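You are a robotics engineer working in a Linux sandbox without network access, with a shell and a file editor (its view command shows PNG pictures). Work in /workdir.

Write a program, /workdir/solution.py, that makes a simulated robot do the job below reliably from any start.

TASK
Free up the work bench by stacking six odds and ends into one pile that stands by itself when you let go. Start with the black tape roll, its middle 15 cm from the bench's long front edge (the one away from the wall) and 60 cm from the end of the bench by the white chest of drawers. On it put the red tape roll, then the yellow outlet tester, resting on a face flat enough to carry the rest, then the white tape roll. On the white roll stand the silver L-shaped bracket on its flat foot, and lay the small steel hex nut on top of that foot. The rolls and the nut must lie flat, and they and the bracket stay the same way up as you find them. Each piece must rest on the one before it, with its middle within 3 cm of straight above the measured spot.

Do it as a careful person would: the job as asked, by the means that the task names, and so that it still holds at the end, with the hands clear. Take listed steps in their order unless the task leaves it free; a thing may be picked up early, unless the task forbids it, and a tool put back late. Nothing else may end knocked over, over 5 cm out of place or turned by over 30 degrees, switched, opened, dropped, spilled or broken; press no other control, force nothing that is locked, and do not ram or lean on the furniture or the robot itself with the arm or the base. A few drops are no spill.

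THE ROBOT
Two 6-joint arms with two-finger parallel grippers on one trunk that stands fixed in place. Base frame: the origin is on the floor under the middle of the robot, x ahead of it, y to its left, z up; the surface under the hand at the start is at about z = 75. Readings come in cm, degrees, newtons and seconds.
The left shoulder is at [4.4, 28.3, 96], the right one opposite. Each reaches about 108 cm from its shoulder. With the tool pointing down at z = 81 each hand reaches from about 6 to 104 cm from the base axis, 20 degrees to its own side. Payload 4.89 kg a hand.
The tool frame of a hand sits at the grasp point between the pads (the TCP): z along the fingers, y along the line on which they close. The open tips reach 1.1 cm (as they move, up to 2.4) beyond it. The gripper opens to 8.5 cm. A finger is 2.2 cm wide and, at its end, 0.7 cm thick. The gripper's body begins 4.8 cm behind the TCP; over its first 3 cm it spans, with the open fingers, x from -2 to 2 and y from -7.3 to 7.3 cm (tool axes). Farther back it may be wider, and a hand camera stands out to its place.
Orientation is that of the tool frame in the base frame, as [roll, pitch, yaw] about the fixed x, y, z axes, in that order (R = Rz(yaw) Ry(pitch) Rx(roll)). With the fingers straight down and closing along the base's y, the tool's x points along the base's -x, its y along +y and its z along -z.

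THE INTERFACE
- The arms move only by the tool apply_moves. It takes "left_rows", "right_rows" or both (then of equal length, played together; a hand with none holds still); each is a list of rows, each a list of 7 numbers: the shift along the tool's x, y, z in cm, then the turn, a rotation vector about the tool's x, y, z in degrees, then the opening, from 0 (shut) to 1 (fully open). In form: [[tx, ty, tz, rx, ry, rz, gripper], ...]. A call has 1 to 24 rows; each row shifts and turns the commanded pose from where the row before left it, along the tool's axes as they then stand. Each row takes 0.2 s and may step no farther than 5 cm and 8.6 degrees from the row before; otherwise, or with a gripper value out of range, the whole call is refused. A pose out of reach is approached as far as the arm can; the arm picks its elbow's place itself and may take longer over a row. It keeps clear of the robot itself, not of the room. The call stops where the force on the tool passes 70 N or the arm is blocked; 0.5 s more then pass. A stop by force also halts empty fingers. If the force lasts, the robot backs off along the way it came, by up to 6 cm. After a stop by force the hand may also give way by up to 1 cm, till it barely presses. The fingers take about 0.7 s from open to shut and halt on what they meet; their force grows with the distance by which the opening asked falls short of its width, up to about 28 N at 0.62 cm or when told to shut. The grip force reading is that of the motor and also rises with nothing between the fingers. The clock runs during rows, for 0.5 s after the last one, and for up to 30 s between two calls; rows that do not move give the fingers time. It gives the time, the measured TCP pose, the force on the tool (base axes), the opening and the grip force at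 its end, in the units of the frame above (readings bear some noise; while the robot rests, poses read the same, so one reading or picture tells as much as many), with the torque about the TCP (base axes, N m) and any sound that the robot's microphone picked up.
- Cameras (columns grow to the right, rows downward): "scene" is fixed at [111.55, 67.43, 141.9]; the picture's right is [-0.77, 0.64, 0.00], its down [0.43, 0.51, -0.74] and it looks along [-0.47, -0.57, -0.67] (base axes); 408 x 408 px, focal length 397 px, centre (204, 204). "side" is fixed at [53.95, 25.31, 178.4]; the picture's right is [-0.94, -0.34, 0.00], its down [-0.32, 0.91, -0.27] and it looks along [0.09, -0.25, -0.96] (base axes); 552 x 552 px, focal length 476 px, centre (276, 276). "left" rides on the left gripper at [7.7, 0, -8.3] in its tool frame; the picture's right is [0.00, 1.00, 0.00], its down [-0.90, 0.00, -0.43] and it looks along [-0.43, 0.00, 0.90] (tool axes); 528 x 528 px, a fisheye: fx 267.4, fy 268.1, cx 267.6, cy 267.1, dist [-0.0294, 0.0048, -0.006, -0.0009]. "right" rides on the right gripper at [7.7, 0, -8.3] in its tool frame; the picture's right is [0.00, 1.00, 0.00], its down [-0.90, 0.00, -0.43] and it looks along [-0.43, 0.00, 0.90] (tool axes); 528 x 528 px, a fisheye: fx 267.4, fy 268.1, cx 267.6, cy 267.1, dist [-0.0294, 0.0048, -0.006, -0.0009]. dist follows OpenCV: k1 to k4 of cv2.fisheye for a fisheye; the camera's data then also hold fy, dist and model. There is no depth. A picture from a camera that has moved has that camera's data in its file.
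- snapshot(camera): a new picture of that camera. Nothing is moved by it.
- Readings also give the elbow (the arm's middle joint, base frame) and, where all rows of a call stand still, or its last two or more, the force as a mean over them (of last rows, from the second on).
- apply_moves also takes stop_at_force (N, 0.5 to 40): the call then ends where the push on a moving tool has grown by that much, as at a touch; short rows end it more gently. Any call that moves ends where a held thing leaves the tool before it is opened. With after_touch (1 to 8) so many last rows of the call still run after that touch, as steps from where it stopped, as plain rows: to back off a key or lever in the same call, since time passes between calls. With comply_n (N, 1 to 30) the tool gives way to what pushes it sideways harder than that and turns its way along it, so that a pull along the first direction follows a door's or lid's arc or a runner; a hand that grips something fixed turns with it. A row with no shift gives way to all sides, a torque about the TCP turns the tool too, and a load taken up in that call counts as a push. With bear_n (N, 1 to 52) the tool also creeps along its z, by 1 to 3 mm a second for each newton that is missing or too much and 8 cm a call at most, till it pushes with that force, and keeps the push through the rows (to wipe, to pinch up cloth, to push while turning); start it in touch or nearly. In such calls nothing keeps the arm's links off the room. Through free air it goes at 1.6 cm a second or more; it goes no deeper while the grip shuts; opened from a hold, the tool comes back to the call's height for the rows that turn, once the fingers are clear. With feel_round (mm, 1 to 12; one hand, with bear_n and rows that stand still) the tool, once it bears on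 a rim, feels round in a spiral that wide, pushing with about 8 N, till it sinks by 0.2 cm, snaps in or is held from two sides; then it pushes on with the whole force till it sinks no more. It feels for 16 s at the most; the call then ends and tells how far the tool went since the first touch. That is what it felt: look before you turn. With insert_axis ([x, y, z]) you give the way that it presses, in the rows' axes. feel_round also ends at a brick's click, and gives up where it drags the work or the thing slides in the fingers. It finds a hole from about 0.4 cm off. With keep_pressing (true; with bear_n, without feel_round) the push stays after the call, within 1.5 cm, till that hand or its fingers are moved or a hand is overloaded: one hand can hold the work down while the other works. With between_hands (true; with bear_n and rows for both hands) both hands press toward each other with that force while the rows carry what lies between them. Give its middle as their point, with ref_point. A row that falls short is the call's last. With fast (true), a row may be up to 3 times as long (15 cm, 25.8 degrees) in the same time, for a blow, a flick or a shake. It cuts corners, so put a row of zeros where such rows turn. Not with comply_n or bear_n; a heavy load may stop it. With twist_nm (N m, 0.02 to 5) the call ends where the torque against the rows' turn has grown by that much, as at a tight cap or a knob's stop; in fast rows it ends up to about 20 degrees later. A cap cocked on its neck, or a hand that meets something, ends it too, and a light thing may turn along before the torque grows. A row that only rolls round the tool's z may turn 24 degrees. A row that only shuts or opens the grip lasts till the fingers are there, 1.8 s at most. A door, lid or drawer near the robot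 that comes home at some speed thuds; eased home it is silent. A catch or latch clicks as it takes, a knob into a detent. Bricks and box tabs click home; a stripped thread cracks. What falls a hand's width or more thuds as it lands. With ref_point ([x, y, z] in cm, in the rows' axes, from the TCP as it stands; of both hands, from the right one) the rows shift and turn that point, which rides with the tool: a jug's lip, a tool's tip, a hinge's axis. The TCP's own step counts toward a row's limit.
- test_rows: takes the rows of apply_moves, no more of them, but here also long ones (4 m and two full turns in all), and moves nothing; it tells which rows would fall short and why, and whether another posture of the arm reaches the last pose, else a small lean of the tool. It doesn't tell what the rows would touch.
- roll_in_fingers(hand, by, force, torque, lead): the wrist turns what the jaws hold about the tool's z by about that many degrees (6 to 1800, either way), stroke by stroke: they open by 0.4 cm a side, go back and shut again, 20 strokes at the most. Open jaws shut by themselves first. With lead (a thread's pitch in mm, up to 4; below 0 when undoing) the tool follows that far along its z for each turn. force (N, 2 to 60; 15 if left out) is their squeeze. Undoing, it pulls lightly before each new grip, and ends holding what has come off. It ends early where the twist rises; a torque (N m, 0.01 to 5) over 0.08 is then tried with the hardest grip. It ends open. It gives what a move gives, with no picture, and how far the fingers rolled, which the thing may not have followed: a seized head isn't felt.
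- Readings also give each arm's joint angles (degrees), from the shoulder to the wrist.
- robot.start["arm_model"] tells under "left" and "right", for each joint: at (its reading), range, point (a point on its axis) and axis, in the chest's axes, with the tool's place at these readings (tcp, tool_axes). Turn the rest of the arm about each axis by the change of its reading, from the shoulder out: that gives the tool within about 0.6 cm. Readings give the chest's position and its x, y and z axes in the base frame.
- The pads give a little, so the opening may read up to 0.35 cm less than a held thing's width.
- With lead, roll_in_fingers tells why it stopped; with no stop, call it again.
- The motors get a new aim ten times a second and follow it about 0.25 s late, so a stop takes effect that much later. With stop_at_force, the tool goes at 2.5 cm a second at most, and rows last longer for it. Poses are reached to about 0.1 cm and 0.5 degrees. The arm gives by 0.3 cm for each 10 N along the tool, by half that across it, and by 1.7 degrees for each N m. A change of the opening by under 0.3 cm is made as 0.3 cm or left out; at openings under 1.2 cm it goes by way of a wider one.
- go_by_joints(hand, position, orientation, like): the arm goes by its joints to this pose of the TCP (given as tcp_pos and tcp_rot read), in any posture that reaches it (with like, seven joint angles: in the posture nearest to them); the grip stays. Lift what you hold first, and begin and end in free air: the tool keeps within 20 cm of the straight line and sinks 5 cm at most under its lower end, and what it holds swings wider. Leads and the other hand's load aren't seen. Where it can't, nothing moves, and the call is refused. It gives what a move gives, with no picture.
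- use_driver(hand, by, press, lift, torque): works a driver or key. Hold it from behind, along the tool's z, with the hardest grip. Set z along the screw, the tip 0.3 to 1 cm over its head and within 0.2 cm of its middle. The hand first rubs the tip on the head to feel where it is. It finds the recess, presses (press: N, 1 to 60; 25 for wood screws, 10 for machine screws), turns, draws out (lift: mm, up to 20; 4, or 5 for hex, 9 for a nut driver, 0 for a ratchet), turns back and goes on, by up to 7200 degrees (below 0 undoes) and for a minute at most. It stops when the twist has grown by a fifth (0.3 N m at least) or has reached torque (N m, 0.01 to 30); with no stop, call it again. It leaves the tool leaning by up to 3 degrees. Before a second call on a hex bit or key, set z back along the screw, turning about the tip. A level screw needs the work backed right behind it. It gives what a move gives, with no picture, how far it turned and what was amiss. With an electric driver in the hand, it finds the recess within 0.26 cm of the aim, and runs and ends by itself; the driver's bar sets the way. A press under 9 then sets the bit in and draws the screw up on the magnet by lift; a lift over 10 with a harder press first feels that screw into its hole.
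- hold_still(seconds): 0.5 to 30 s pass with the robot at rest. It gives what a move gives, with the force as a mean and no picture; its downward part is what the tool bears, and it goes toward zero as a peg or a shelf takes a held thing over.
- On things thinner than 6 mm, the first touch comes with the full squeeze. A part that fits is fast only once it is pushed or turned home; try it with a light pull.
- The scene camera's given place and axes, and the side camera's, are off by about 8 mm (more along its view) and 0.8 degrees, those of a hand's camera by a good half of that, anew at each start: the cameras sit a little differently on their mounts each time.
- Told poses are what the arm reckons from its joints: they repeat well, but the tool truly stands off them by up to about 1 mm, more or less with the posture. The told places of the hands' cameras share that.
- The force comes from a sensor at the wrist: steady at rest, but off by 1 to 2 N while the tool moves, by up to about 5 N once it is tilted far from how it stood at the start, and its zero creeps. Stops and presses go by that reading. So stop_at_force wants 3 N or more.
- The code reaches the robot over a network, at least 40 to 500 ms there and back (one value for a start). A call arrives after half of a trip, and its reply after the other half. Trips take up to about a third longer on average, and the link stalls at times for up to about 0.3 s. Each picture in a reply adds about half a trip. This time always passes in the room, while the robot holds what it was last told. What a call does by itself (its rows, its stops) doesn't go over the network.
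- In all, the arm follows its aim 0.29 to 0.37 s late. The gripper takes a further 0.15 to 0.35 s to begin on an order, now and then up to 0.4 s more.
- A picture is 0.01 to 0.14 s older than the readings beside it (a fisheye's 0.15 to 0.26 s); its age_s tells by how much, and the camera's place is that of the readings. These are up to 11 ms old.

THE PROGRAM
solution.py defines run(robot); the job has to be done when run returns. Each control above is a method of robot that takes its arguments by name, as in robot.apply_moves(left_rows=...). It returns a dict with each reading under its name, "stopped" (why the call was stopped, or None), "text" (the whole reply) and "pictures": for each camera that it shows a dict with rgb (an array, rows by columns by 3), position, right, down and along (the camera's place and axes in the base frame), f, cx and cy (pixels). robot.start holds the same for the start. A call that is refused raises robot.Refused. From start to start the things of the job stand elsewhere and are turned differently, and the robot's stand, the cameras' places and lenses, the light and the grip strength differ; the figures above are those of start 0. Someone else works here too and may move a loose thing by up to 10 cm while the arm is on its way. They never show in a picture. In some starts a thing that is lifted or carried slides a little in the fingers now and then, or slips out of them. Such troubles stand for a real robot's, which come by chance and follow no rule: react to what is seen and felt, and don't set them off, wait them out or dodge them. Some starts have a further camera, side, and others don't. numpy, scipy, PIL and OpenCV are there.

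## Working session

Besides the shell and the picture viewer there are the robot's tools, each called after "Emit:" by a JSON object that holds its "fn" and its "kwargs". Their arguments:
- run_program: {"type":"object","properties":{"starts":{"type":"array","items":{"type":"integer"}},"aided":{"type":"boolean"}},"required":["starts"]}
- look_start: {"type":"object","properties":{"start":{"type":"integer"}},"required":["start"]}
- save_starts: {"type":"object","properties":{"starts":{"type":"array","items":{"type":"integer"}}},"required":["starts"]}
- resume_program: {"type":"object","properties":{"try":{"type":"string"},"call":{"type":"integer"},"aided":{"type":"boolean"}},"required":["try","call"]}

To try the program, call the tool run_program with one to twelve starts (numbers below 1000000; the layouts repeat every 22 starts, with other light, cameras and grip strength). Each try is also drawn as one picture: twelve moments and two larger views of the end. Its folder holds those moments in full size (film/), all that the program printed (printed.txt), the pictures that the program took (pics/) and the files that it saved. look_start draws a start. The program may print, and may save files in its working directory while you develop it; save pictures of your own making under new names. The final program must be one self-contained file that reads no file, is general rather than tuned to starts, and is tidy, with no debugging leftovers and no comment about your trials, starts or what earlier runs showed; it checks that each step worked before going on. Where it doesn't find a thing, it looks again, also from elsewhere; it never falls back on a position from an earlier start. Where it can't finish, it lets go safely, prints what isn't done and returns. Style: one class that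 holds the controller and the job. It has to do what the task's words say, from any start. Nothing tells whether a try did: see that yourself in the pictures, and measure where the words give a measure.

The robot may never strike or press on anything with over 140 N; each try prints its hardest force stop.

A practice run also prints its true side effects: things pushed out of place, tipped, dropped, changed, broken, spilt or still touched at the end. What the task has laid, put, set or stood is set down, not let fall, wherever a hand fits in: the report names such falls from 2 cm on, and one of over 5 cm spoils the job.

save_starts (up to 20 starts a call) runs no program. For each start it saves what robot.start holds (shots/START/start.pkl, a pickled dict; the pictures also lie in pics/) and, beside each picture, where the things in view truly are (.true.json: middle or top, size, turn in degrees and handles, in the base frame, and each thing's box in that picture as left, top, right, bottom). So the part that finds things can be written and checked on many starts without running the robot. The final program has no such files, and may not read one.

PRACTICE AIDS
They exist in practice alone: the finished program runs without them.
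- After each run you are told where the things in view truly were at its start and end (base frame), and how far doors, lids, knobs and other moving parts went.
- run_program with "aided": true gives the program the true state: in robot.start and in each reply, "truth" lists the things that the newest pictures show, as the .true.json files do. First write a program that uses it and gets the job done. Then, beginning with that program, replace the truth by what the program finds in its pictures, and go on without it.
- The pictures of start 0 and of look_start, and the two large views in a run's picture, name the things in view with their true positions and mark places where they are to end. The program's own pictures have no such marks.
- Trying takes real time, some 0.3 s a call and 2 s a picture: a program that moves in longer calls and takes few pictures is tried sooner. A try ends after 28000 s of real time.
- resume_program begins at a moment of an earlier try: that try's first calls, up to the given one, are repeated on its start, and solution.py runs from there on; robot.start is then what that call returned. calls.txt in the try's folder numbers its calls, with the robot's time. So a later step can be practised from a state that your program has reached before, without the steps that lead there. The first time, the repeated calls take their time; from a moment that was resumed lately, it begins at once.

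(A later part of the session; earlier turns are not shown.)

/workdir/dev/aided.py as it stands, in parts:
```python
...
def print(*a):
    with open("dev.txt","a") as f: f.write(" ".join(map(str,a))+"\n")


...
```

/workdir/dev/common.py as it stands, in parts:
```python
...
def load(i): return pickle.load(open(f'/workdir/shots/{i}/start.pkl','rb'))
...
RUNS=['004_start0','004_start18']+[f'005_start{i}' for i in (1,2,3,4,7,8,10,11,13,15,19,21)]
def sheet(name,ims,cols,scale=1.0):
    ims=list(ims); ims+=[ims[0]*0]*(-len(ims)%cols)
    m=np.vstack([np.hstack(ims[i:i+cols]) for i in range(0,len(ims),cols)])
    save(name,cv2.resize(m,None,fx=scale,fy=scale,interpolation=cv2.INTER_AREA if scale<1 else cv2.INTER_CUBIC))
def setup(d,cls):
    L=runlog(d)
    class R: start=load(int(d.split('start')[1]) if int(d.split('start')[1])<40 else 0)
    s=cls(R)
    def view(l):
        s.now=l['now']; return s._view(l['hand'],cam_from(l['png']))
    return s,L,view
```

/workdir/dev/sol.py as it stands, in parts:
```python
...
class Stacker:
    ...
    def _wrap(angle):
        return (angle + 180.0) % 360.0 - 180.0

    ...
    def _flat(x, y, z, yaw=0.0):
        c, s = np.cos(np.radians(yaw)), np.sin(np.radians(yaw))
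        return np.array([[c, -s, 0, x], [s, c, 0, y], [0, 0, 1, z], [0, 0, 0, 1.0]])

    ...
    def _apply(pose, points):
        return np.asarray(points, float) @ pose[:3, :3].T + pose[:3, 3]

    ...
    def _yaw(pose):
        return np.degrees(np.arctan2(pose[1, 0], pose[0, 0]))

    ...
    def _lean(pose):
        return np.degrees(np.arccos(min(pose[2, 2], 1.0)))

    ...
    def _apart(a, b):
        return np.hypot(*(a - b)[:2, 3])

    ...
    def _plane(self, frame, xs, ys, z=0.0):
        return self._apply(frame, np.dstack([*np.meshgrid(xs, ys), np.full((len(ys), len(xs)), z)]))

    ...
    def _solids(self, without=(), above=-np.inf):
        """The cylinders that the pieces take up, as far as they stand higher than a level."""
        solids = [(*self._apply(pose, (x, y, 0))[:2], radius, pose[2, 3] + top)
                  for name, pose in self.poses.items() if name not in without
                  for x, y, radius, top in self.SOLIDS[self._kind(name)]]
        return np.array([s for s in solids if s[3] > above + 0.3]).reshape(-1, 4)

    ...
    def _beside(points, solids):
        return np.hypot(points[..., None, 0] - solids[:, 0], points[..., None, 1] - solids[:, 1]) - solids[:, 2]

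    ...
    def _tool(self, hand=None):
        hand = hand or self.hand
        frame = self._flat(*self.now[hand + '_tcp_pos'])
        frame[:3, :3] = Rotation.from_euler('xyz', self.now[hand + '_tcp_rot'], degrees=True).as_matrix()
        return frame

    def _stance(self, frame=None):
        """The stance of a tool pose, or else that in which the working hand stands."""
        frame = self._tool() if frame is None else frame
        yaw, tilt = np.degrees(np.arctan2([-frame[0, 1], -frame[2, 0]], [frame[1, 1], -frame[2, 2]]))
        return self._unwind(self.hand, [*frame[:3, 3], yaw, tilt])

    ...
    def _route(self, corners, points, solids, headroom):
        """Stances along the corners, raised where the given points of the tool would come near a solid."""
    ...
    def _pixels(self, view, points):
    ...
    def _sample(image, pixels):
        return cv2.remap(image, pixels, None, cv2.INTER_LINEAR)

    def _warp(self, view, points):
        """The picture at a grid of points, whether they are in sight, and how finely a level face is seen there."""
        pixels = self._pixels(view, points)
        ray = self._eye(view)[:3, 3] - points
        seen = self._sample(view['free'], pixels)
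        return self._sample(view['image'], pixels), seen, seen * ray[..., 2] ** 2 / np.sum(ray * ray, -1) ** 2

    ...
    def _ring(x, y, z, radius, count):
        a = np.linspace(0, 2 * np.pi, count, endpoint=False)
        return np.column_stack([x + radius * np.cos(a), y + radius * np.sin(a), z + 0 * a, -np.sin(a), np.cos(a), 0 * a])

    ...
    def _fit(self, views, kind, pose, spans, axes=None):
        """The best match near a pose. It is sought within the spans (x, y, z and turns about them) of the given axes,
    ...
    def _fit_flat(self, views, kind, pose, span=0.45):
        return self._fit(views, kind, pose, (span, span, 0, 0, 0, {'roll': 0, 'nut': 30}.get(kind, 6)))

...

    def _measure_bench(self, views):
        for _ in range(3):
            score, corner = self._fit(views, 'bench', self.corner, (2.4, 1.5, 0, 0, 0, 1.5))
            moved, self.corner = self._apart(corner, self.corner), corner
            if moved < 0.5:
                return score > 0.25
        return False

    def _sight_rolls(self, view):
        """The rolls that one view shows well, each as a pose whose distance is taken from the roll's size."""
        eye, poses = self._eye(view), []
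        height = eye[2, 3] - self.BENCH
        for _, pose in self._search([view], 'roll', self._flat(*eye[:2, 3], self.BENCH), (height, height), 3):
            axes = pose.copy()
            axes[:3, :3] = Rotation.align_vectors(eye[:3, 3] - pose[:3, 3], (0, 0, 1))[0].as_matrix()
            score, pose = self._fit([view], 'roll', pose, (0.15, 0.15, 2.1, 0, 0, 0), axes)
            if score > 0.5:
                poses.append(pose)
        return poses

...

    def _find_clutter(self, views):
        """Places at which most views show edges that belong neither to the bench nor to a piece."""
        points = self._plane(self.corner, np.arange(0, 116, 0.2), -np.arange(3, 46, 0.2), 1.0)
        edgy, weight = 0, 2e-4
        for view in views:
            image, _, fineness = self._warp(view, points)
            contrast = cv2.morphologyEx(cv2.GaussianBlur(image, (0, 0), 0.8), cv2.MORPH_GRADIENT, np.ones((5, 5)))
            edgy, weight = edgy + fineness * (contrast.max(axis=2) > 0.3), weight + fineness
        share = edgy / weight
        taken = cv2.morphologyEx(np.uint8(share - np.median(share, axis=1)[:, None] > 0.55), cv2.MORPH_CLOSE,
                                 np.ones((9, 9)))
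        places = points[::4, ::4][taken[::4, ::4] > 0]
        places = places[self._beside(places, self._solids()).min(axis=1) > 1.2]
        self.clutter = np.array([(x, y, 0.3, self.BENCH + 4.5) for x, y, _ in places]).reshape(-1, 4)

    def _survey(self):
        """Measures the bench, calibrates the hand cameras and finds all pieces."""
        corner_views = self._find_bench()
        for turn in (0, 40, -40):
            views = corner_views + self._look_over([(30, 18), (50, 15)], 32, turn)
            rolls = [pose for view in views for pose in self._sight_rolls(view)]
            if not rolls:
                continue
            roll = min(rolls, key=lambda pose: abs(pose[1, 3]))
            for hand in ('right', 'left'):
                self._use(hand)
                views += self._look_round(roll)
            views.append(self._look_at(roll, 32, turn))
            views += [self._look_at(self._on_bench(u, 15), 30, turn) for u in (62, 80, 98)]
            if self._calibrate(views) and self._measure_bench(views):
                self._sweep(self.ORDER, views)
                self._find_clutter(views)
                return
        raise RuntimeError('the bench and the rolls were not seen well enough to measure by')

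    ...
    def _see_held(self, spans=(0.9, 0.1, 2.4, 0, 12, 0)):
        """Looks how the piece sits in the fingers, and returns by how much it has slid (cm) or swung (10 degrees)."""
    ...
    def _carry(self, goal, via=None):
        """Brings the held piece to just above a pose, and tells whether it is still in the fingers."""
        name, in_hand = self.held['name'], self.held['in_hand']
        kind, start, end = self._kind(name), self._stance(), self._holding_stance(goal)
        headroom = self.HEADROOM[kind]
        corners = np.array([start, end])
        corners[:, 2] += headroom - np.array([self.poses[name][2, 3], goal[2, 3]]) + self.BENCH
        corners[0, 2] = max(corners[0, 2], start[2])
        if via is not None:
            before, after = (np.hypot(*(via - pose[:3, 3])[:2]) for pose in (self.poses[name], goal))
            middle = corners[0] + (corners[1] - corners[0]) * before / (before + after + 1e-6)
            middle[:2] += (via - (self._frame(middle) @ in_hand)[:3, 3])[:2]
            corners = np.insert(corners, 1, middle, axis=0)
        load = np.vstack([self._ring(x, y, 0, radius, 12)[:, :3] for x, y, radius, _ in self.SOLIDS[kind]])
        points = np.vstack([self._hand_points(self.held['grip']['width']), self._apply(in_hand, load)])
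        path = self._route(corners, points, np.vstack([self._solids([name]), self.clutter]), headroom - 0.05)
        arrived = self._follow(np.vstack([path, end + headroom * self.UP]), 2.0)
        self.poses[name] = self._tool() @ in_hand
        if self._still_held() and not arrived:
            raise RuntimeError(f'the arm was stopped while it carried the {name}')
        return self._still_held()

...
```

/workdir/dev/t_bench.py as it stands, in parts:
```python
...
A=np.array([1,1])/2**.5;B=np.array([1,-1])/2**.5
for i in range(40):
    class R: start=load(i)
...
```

View /workdir/view/a.png

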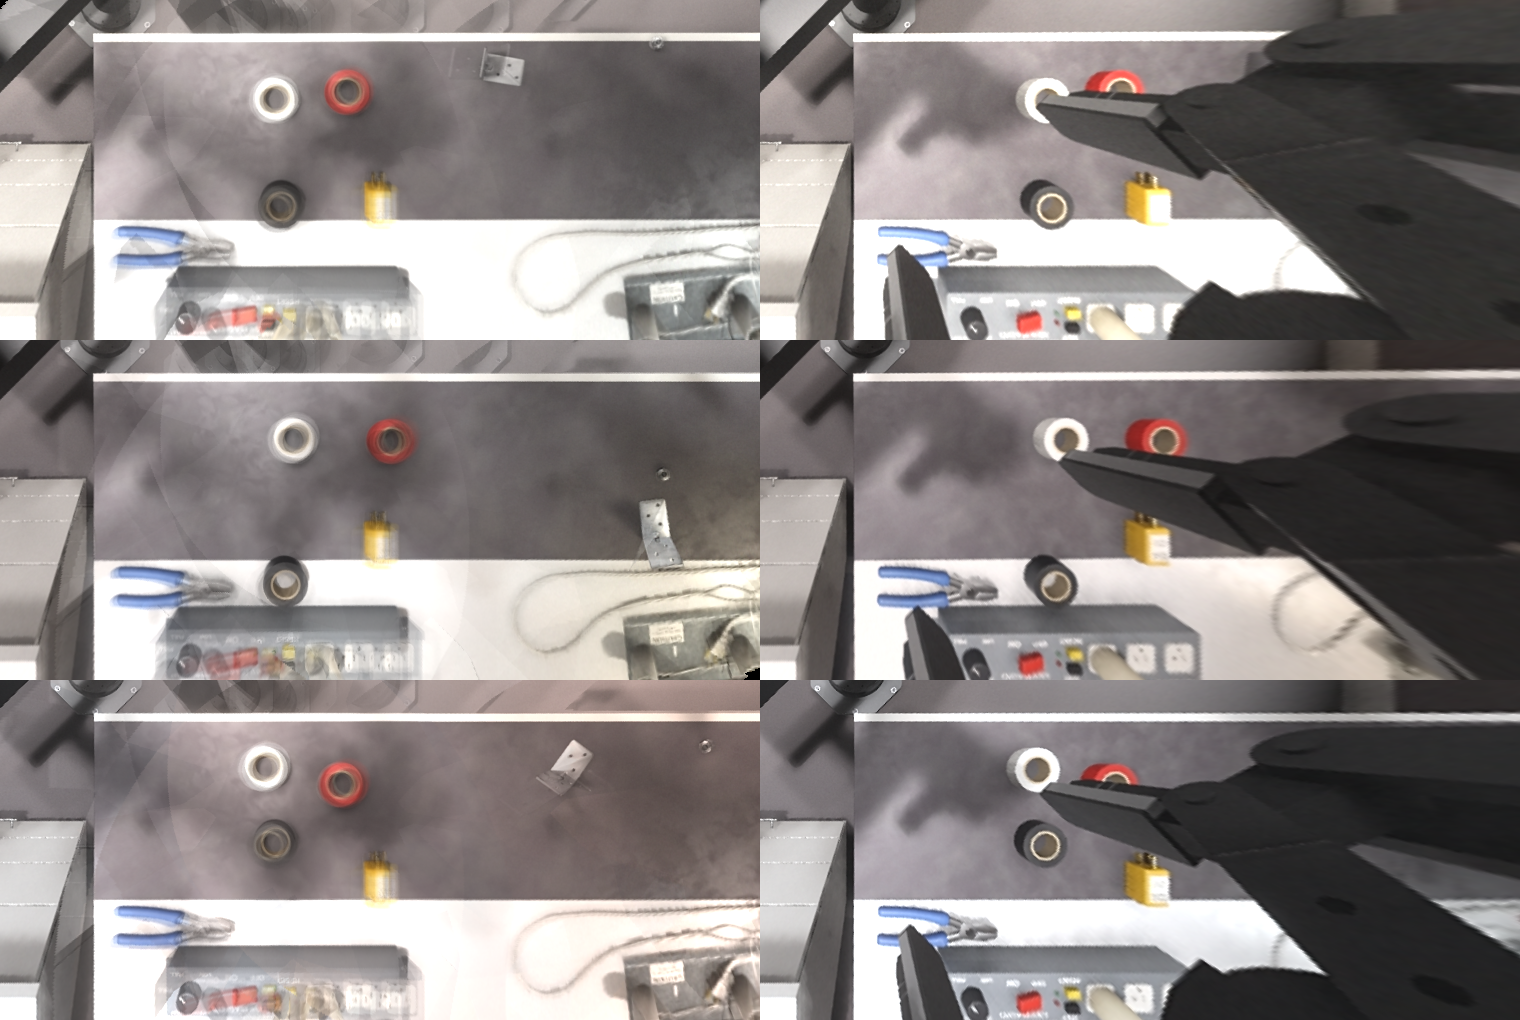

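```bash
cd /workdir/dev && python3 - <<'EOF'
s=open('sol.py').read()
old=s[s.index("    def _find_clutter(self"):s.index("    def _survey")]
new='''    def _find_clutter(self, views):
        """Marks the edges on the bench that belong neither to the mat, nor to a thin cord, nor to a piece."""
        points, image, weight = self._plane(self.corner, np.arange(2, 112, 0.2), -np.arange(3, 44, 0.2)), 0, 1e-9
        for view in views:
            part, _, fineness = self._warp(view, points)
            image, weight = image + part * fineness[..., None], weight + fineness[..., None]
        image = cv2.morphologyEx(image / weight, cv2.MORPH_CLOSE, np.ones((4, 4)))
        edges = cv2.morphologyEx(image, cv2.MORPH_GRADIENT, np.ones((4, 4))).max(axis=2) > 0.3
        edges[ndimage.maximum_filter(edges.mean(axis=1), 5) > 0.8] = False
        places = points[::3, ::3][edges[::3, ::3]]
        places = places[self._beside(places, self._solids()).min(axis=1) > 1.8]
        self.clutter = np.array([(x, y, 0.2, self.BENCH + 2) for x, y, _ in places]).reshape(-1, 4)

'''
s=s.replace(old,new)
old=s[s.index("    def _measure_bench(self"):s.index("    def _sight_rolls")]
new='''    def _measure_bench(self, views):
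        """Fits the front edge and the end of the bench to calibrated views."""
        for spans in ((0, 2.4, 0, 0, 0, 2.4), (12, 0, 0, 0, 0, 0), (0.6, 0.6, 0, 0, 0, 0.6)):
            score, self.corner = self._fit(views, 'bench', self.corner, spans)
        return score > 0.45

'''
s=s.replace(old,new)
s=s.replace("path = self._route(corners, points, np.vstack([self._solids([name]), self.clutter]), headroom - 0.05)","path = self._route(corners, points, self._solids([name]), headroom - 0.05)")
open('sol.py','w').write(s)
EOF
sed -i 's/for i in range(40)/for i in range(1)/' t_bench.py; python3 t_bench.py | cut -d' ' -f1,14-
```

```text
0:
004_start0 1s bench True 0.83 u0.11 v-0.18 44.99 1s
004_start18 bench True 0.80 u-0.15 v0.02 44.94 1s
005_start1 1s bench True 0.81 u0.06 v-0.16 44.98 1s
005_start2 bench True 0.79 u-0.06 v0.05 45.06 1s
005_start3 bench True 0.83 u0.03 v-0.12 44.99 1s
005_start4 bench True 0.80 u0.12 v-0.20 44.96 1s
005_start7 bench True 0.81 u0.01 v-0.11 45.06 1s
005_start8 bench True 0.84 u-0.15 v-0.10 44.96 1s
005_start10 bench True 0.83 u-0.01 v0.00 45.08 1s
005_start11 bench True 0.78 u-0.01 v-0.10 44.94 1s
005_start13 1s bench True 0.82 u-0.14 v-0.07 44.95 1s
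005_start15 bench True 0.81 u-0.08 v-0.03 45.02 1s
005_start19 ] 1s bench True 0.82 u0.01 v-0.19 44.98 1s
005_start21 bench True 0.80 u-0.12 v-0.22 44.92 1s
```

View /workdir/view/a.png

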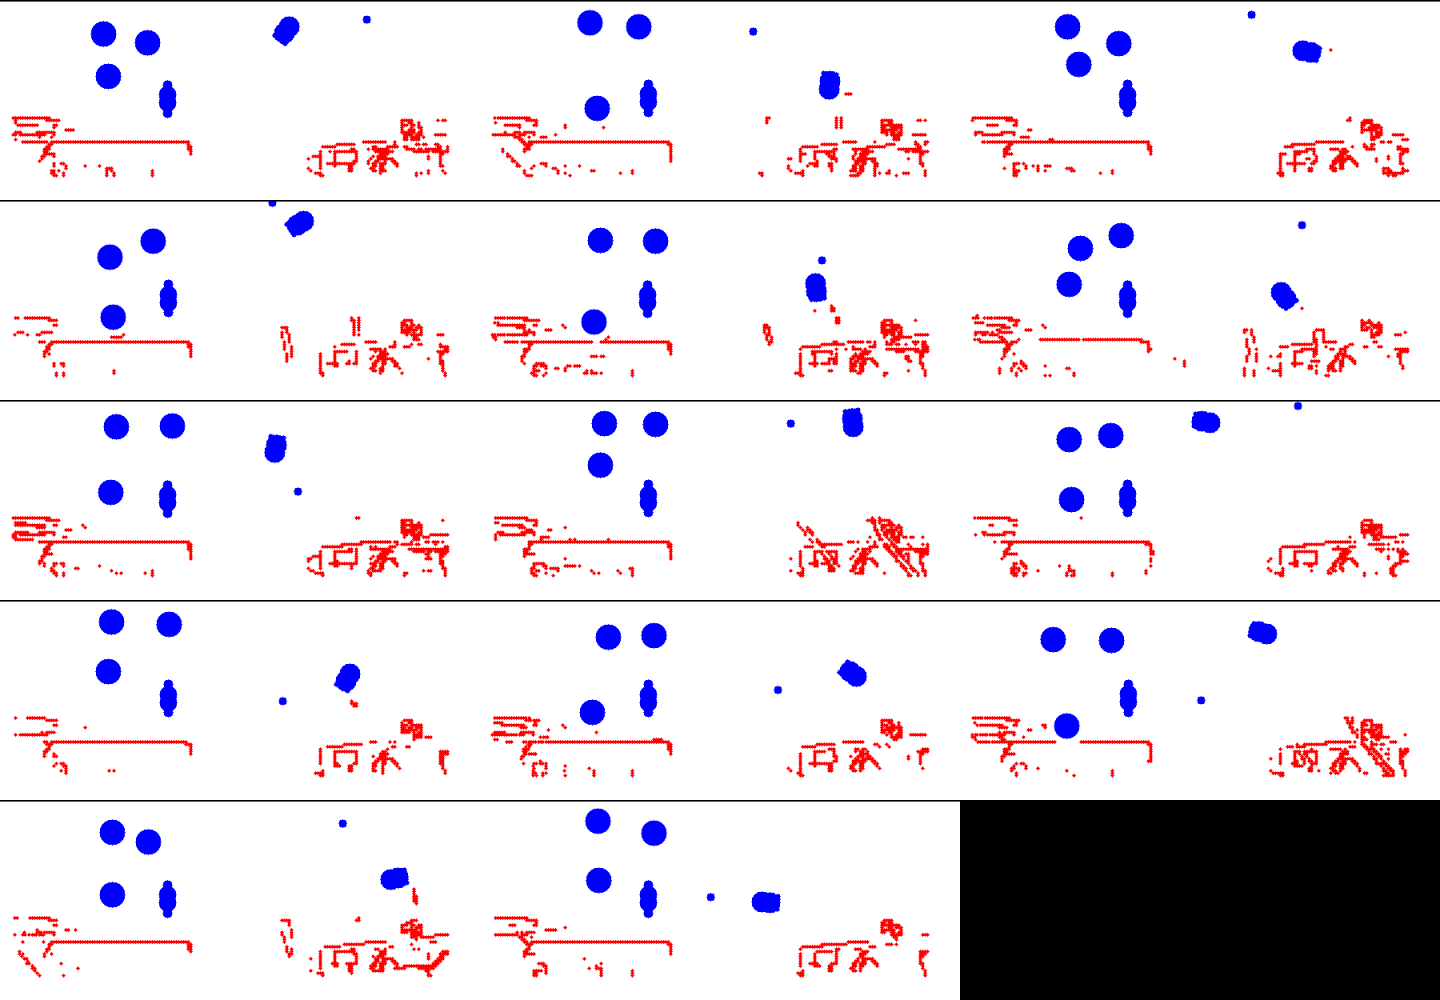

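```bash
cd /workdir/dev && python3 - <<'EOF'
s=open('sol.py').read()
old=s[s.index("        places = points[::3, ::3][edges"):s.index("    def _survey")]
new='''        edges &= self._beside(points, self._solids()).min(axis=2) > 1.8
        # Gaps that a piece hides are bridged, and a thing is taken to reach some way back from its edge.
        taken = cv2.morphologyEx(np.uint8(edges), cv2.MORPH_CLOSE, np.ones((1, 55)))
        taken = cv2.dilate(taken, np.ones((15, 1)), anchor=(0, 14))
        places = points[::4, ::4][taken[::4, ::4] > 0]
        self.clutter = np.array([(x, y, 0.3, self.BENCH + 2) for x, y, _ in places]).reshape(-1, 4)

'''
s=s.replace(old,new)
open('sol.py','w').write(s)
EOF
cat > t_close.py <<'EOF'
from common import *
import sol,time
M=pickle.load(open('mounts.pkl','rb'))
F={}
np.set_printoptions(precision=2,suppress=True,linewidth=200)
for d in RUNS:
    s,L,view=setup(d,sol.Stacker); s.mounts.update(M[d]); prev=None
    for l in L:
        tag,_,n=l['tag'].partition(' ')
        if not n: continue
        k=n.split()[-1]; v=view(l); s.hand=l['hand']; P=l['poses'][n].copy()
        if k=='tester' and tag=='hover': pass
        if tag in('hover','near'):
            q,p=s._fit_flat([v],k,P,.75); F.setdefault((k,tag),[]).append([q,s._apart(p,P),abs(s._wrap((s._yaw(p)-s._yaw(P))*(6 if k=='nut' else 1)))/(6 if k=='nut' else 1)])
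            # false: shifted by 2..6
            fs=[s._fit_flat([v],k,P@s._flat(r*np.cos(a),r*np.sin(a),0),.75)[0] for r,a in ((2,1),(3,3),(4,5),(6,2))]
            F.setdefault((k,tag+' false'),[]).append([max(fs)])
        if tag=='grasp' and l['now'][s.hand+'_width']>.1:
            s._look=lambda:v; s.held=dict(name=n,in_hand=np.linalg.inv(s._tool())@P)
            q=s._fit([v],k,P,(1.2,.15,0,0,0,0),s._flat(*s._stance()[:4]))[0]
            F.setdefault((k,tag),[]).append([q,s._see_held((1.2,.15,0,0,0,0))]); true0=np.linalg.inv(s._tool())@P
        if tag=='carried' and l['now'][s.hand+'_width']>.1:
            s._look=lambda:v; E=s._tool()@s.held['in_hand']; t=time.time()
            q,p=s._fit([v],k,E,(.9,.1,2.4,0,12,0),s._flat(*s._stance()[:4])); t=time.time()-t
            slid=s._see_held(); true=np.linalg.norm((np.linalg.inv(s._tool())@P-true0)[:3,3])
            F.setdefault((k,tag),[]).append([q,*abs(p-P)[:3,3],s._lean(p),t]+([slid] if true<.25 else [0]))
            if true>.25 or slid>.3: print(d,n,'true',round(true,2),l['raw'][n]['tilt'],'seen',round(slid,2),'lean',s._lean(p).round(1),(p-P)[:3,3],round(q,2))
        if tag in('check','placed') and P[2,3]>74.9 and not(d in('005_start4','005_start19') and k in('bracket','nut')):
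            q0,p=s._fit_flat([v],k,P,1.2)
            q,p=s._fit([v],k,p,(.15,.15,.3,4,4,.1*(k!='roll'))) if k!='nut' else (q0,p)
            F.setdefault((k,tag),[]).append([q,s._apart(p,P),abs(p-P)[2,3],s._lean(p)])
for k,v in sorted(F.items()): v=np.array(v); print(k,len(v),v.min(0),np.median(v,0),v.max(0))
EOF
python3 t_close.py
```

```text
004_start18 tester true 0.1 90 seen 0.92 lean 3.1 [ 0.5  -0.19 -0.63] 0.67
004_start18 bracket true 0.05 0 seen 0.5 lean 4.4 [-0.3  -0.01 -0.13] 0.52
005_start1 bracket true 0.1 0 seen 0.42 lean 3.7 [0.18 0.18 0.35] 0.5
005_start4 bracket true 1.98 0 seen 0.83 lean 5.9 [-0.61 -0.03  0.9 ] 0.32
005_start7 tester true 0.61 90 seen 1.19 lean 2.4 [ 0.5  -0.13 -0.49] 0.66
005_start8 tester true 0.1 90 seen 0.78 lean 7.7 [ 0.42 -0.17 -0.11] 0.61
005_start8 bracket true 0.1 0 seen 0.49 lean 2.3 [-0.29 -0.22  0.3 ] 0.6
005_start10 black roll true 0.78 0 seen 0.77 lean 0.1 [ 0.01 -0.03  0.01] 0.76
005_start10 bracket true 0.62 0 seen 0.44 lean 0.5 [-0.03  0.22  0.24] 0.54
005_start11 bracket true 0.13 0 seen 0.48 lean 4.0 [-0.14  0.31 -0.39] 0.49
005_start13 tester true 0.35 90 seen 0.57 lean 0.5 [ 0.2  -0.01 -0.21] 0.7
005_start13 bracket true 0.24 3 seen 0.82 lean 8.1 [-0.4  -0.06 -0.35] 0.53
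005_start15 tester true 0.03 89 seen 0.34 lean 1.6 [ 0.29 -0.08 -0.23] 0.74
005_start15 bracket true 0.09 0 seen 0.32 lean 3.7 [ 0.01 -0.02  0.08] 0.53
005_start19 red roll true 0.45 0 seen 0.41 lean 0.2 [-0.    0.07  0.04] 0.72
005_start19 tester true 1.91 98 seen 1.82 lean 8.2 [-0.31  0.06 -0.02] 0.67
005_start19 bracket true 1.54 1 seen 1.77 lean 0.3 [-0.17 -0.24 -0.18] 0.67
005_start21 bracket true 0.66 1 seen 0.88 lean 1.1 [-0.15 -0.34 -0.19] 0.66
('bracket', 'carried') 14 [0.32 0.   0.01 0.06 0.28 0.05 0.  ] [0.56 0.16 0.19 0.22 2.05 0.07 0.27] [0.67 0.61 0.34 0.9  8.05 0.08 0.82]
('bracket', 'check') 12 [0.45 0.02 0.08 0.75] [0.51 0.06 0.21 1.27] [0.63 0.22 0.68 3.01]
('bracket', 'grasp') 14 [0.5  0.01] [0.62 0.09] [0.69 0.19]
('bracket', 'hover') 14 [0.52 0.02 0.  ] [0.57 0.1  0.47] [0.66 0.23 2.25]
('bracket', 'hover false') 14 [0.17] [0.24] [0.36]
('bracket', 'near') 14 [0.48 0.03 0.19] [0.57 0.1  0.56] [0.64 0.3  6.19]
('bracket', 'near false') 14 [0.18] [0.3] [0.38]
('bracket', 'placed') 12 [0.47 0.03 0.03 0.71] [0.56 0.15 0.15 2.06] [0.65 0.22 0.51 6.02]
('nut', 'carried') 13 [0.25 0.03 0.01 0.03 0.51 0.02 0.  ] [0.45 0.57 0.05 0.39 5.55 0.02 0.  ] [ 0.7   1.41  0.31  1.61 20.35  0.02  0.  ]
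('nut', 'check') 12 [0.22 0.   0.   0.  ] [0.34 0.09 0.   0.  ] [0.41 0.26 0.   0.  ]
('nut', 'grasp') 13 [0.49 0.  ] [0.64 0.  ] [0.71 0.  ]
('nut', 'hover') 14 [0.39 0.01 0.47] [0.66 0.04 3.05] [0.69 0.11 7.5 ]
('nut', 'hover false') 14 [0.1] [0.13] [0.18]
('nut', 'near') 14 [0.4  0.02 0.94] [0.63 0.05 3.75] [0.69 0.1  7.03]
('nut', 'near false') 14 [0.09] [0.16] [0.47]
('nut', 'placed') 12 [0.18 0.02 0.   0.  ] [0.29 0.08 0.   0.  ] [0.38 0.17 0.   0.  ]
('roll', 'carried') 42 [0.55 0.   0.   0.   0.   0.04 0.  ] [0.7  0.06 0.04 0.04 0.38 0.05 0.08] [0.76 0.31 0.21 0.21 1.04 0.06 0.18]
('roll', 'check') 42 [0.68 0.01 0.01 0.  ] [0.73 0.09 0.1  0.9 ] [0.82 0.19 0.28 2.24]
('roll', 'grasp') 42 [0.59 0.01] [0.73 0.06] [0.8  0.22]
('roll', 'hover') 46 [0.67 0.01 0.  ] [0.72 0.06 0.  ] [0.8  0.16 0.  ]
('roll', 'hover false') 46 [0.12] [0.18] [0.24]
('roll', 'near') 46 [0.62 0.01 0.  ] [0.73 0.07 0.  ] [0.81 0.23 0.  ]
('roll', 'near false') 46 [0.11] [0.15] [0.2]
('roll', 'placed') 42 [0.62 0.01 0.   0.  ] [0.75 0.08 0.06 0.56] [0.82 0.25 0.28 1.03]
('tester', 'carried') 14 [0.61 0.01 0.01 0.01 0.32 0.03 0.  ] [0.71 0.23 0.06 0.09 0.83 0.04 0.16] [0.75 0.5  0.19 0.63 8.21 0.04 0.92]
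('tester', 'check') 14 [0.61 0.01 0.01 1.12] [0.65 0.09 0.02 2.66] [0.66 0.25 0.11 3.95]
('tester', 'grasp') 15 [0.48 0.03] [0.61 0.1 ] [0.69 0.25]
('tester', 'hover') 16 [0.66 0.05 0.  ] [0.71 0.08 0.19] [0.77 0.19 0.38]
('tester', 'hover false') 16 [0.21] [0.24] [0.56]
('tester', 'near') 16 [0.61 0.01 0.  ] [0.71 0.11 0.19] [0.74 0.28 1.88]
('tester', 'near false') 16 [0.22] [0.25] [0.7]
('tester', 'placed') 14 [0.7  0.01 0.   0.25] [0.73 0.07 0.04 1.12] [0.75 0.13 0.21 2.5 ]
```

```bash
cd /workdir/dev && cat > t_nut.py <<'EOF'
from common import *
import sol,time
M=pickle.load(open('mounts.pkl','rb')); ims=[]
for d in RUNS:
    if d in('005_start4','005_start19'): continue
    s,L,view=setup(d,sol.Stacker); s.mounts.update(M[d]); T={l['tag']:l for l in L}; P=L[-1]['poses']['nut']; out=[]
    for tags in (('placed bracket','check bracket'),('placed nut','check nut')):
        vs=[view(T[t]) for t in tags]
        out+=[s._fit_flat(vs,'nut',P,.6)[0],s._fit_flat(vs[1:],'nut',P,.6)[0]]
    for v in vs:
        im=s._sample(v['rgb'],s._pixels(v,s._plane(P,np.arange(-2.5,2.5,.035),np.arange(-2.5,2.5,.035),.8))); ims.append(im)
    print(d,np.round(out,2))
sheet('a',ims,8,1.3)
EOF
python3 t_nut.py
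```

```text
004_start0 [0.14 0.17 0.34 0.36]
004_start18 [0.08 0.14 0.22 0.31]
005_start1 [0.09 0.15 0.27 0.33]
005_start2 [0.15 0.14 0.3  0.29]
005_start3 [0.1  0.19 0.29 0.38]
005_start7 [0.11 0.13 0.34 0.41]
005_start8 [0.1  0.16 0.16 0.22]
005_start10 [0.12 0.18 0.27 0.36]
005_start11 [0.12 0.17 0.32 0.39]
005_start13 [0.12 0.15 0.28 0.38]
005_start15 [0.11 0.17 0.25 0.26]
005_start21 [0.1  0.13 0.31 0.33]
```

View /workdir/view/a.png

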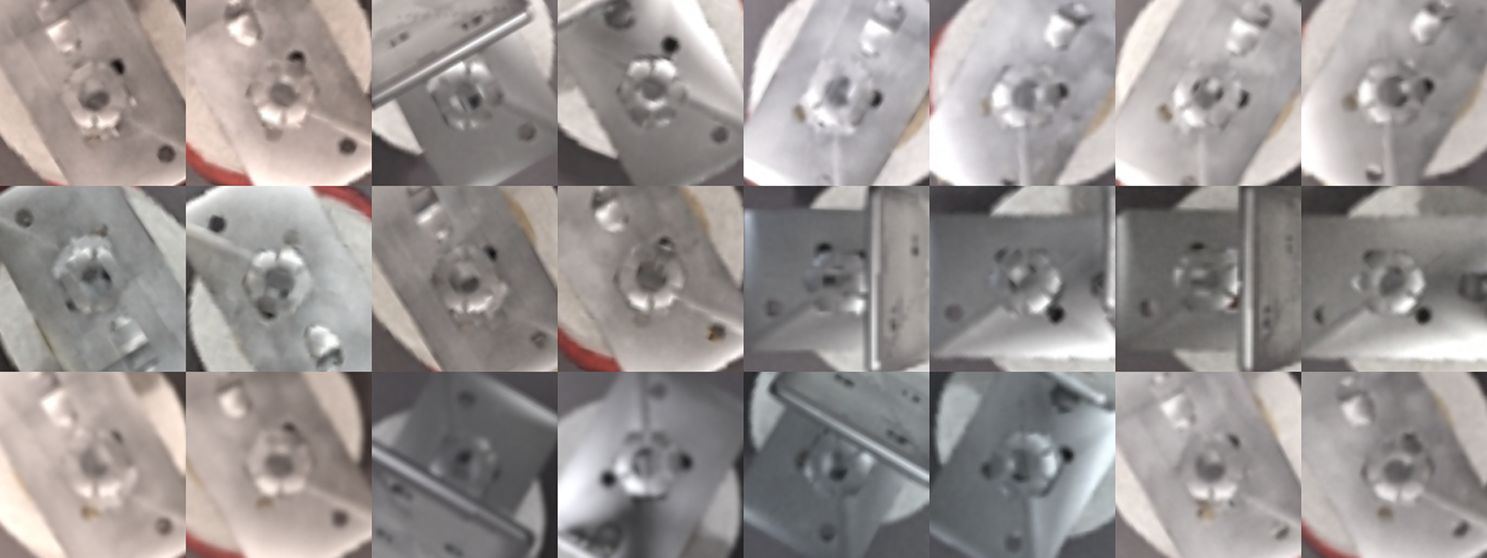

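```bash
cd /workdir/dev && cat > t_nut.py <<'EOF'
from common import *
import sol,time
M=pickle.load(open('mounts.pkl','rb')); ims=[]
for d in RUNS:
    if d in('005_start4','005_start19'): continue
    s,L,view=setup(d,sol.Stacker); s.mounts.update(M[d]); T={l['tag']:l for l in L}; P=L[-1]['poses']['nut']; out=[]
    disc=np.vstack([s._ring(0,0,.8,r,24)[:,:3] for r in (.2,.35,.5,.65,.8)])
    for t in ('placed bracket','check bracket','placed nut','check nut'):
        v=view(T[t]); e=np.linalg.norm(s._sample(v['edges'],s._pixels(v,s._apply(P,disc[None])))[0],axis=1)
        out+=[np.median(e)]
    print(d,np.round(out,2))
EOF
python3 t_nut.py
```

```text
004_start0 [0.2  0.17 0.33 0.41]
004_start18 [0.1  0.17 0.43 0.36]
005_start1 [0.03 0.24 0.41 0.4 ]
005_start2 [0.21 0.17 0.3  0.41]
005_start3 [0.2  0.17 0.27 0.42]
005_start7 [0.42 0.2  0.34 0.38]
005_start8 [0.2  0.14 0.31 0.39]
005_start10 [0.37 0.29 0.41 0.45]
005_start11 [0.27 0.18 0.43 0.49]
005_start13 [0.21 0.22 0.39 0.4 ]
005_start15 [0.34 0.25 0.36 0.42]
005_start21 [0.07 0.21 0.38 0.41]
```

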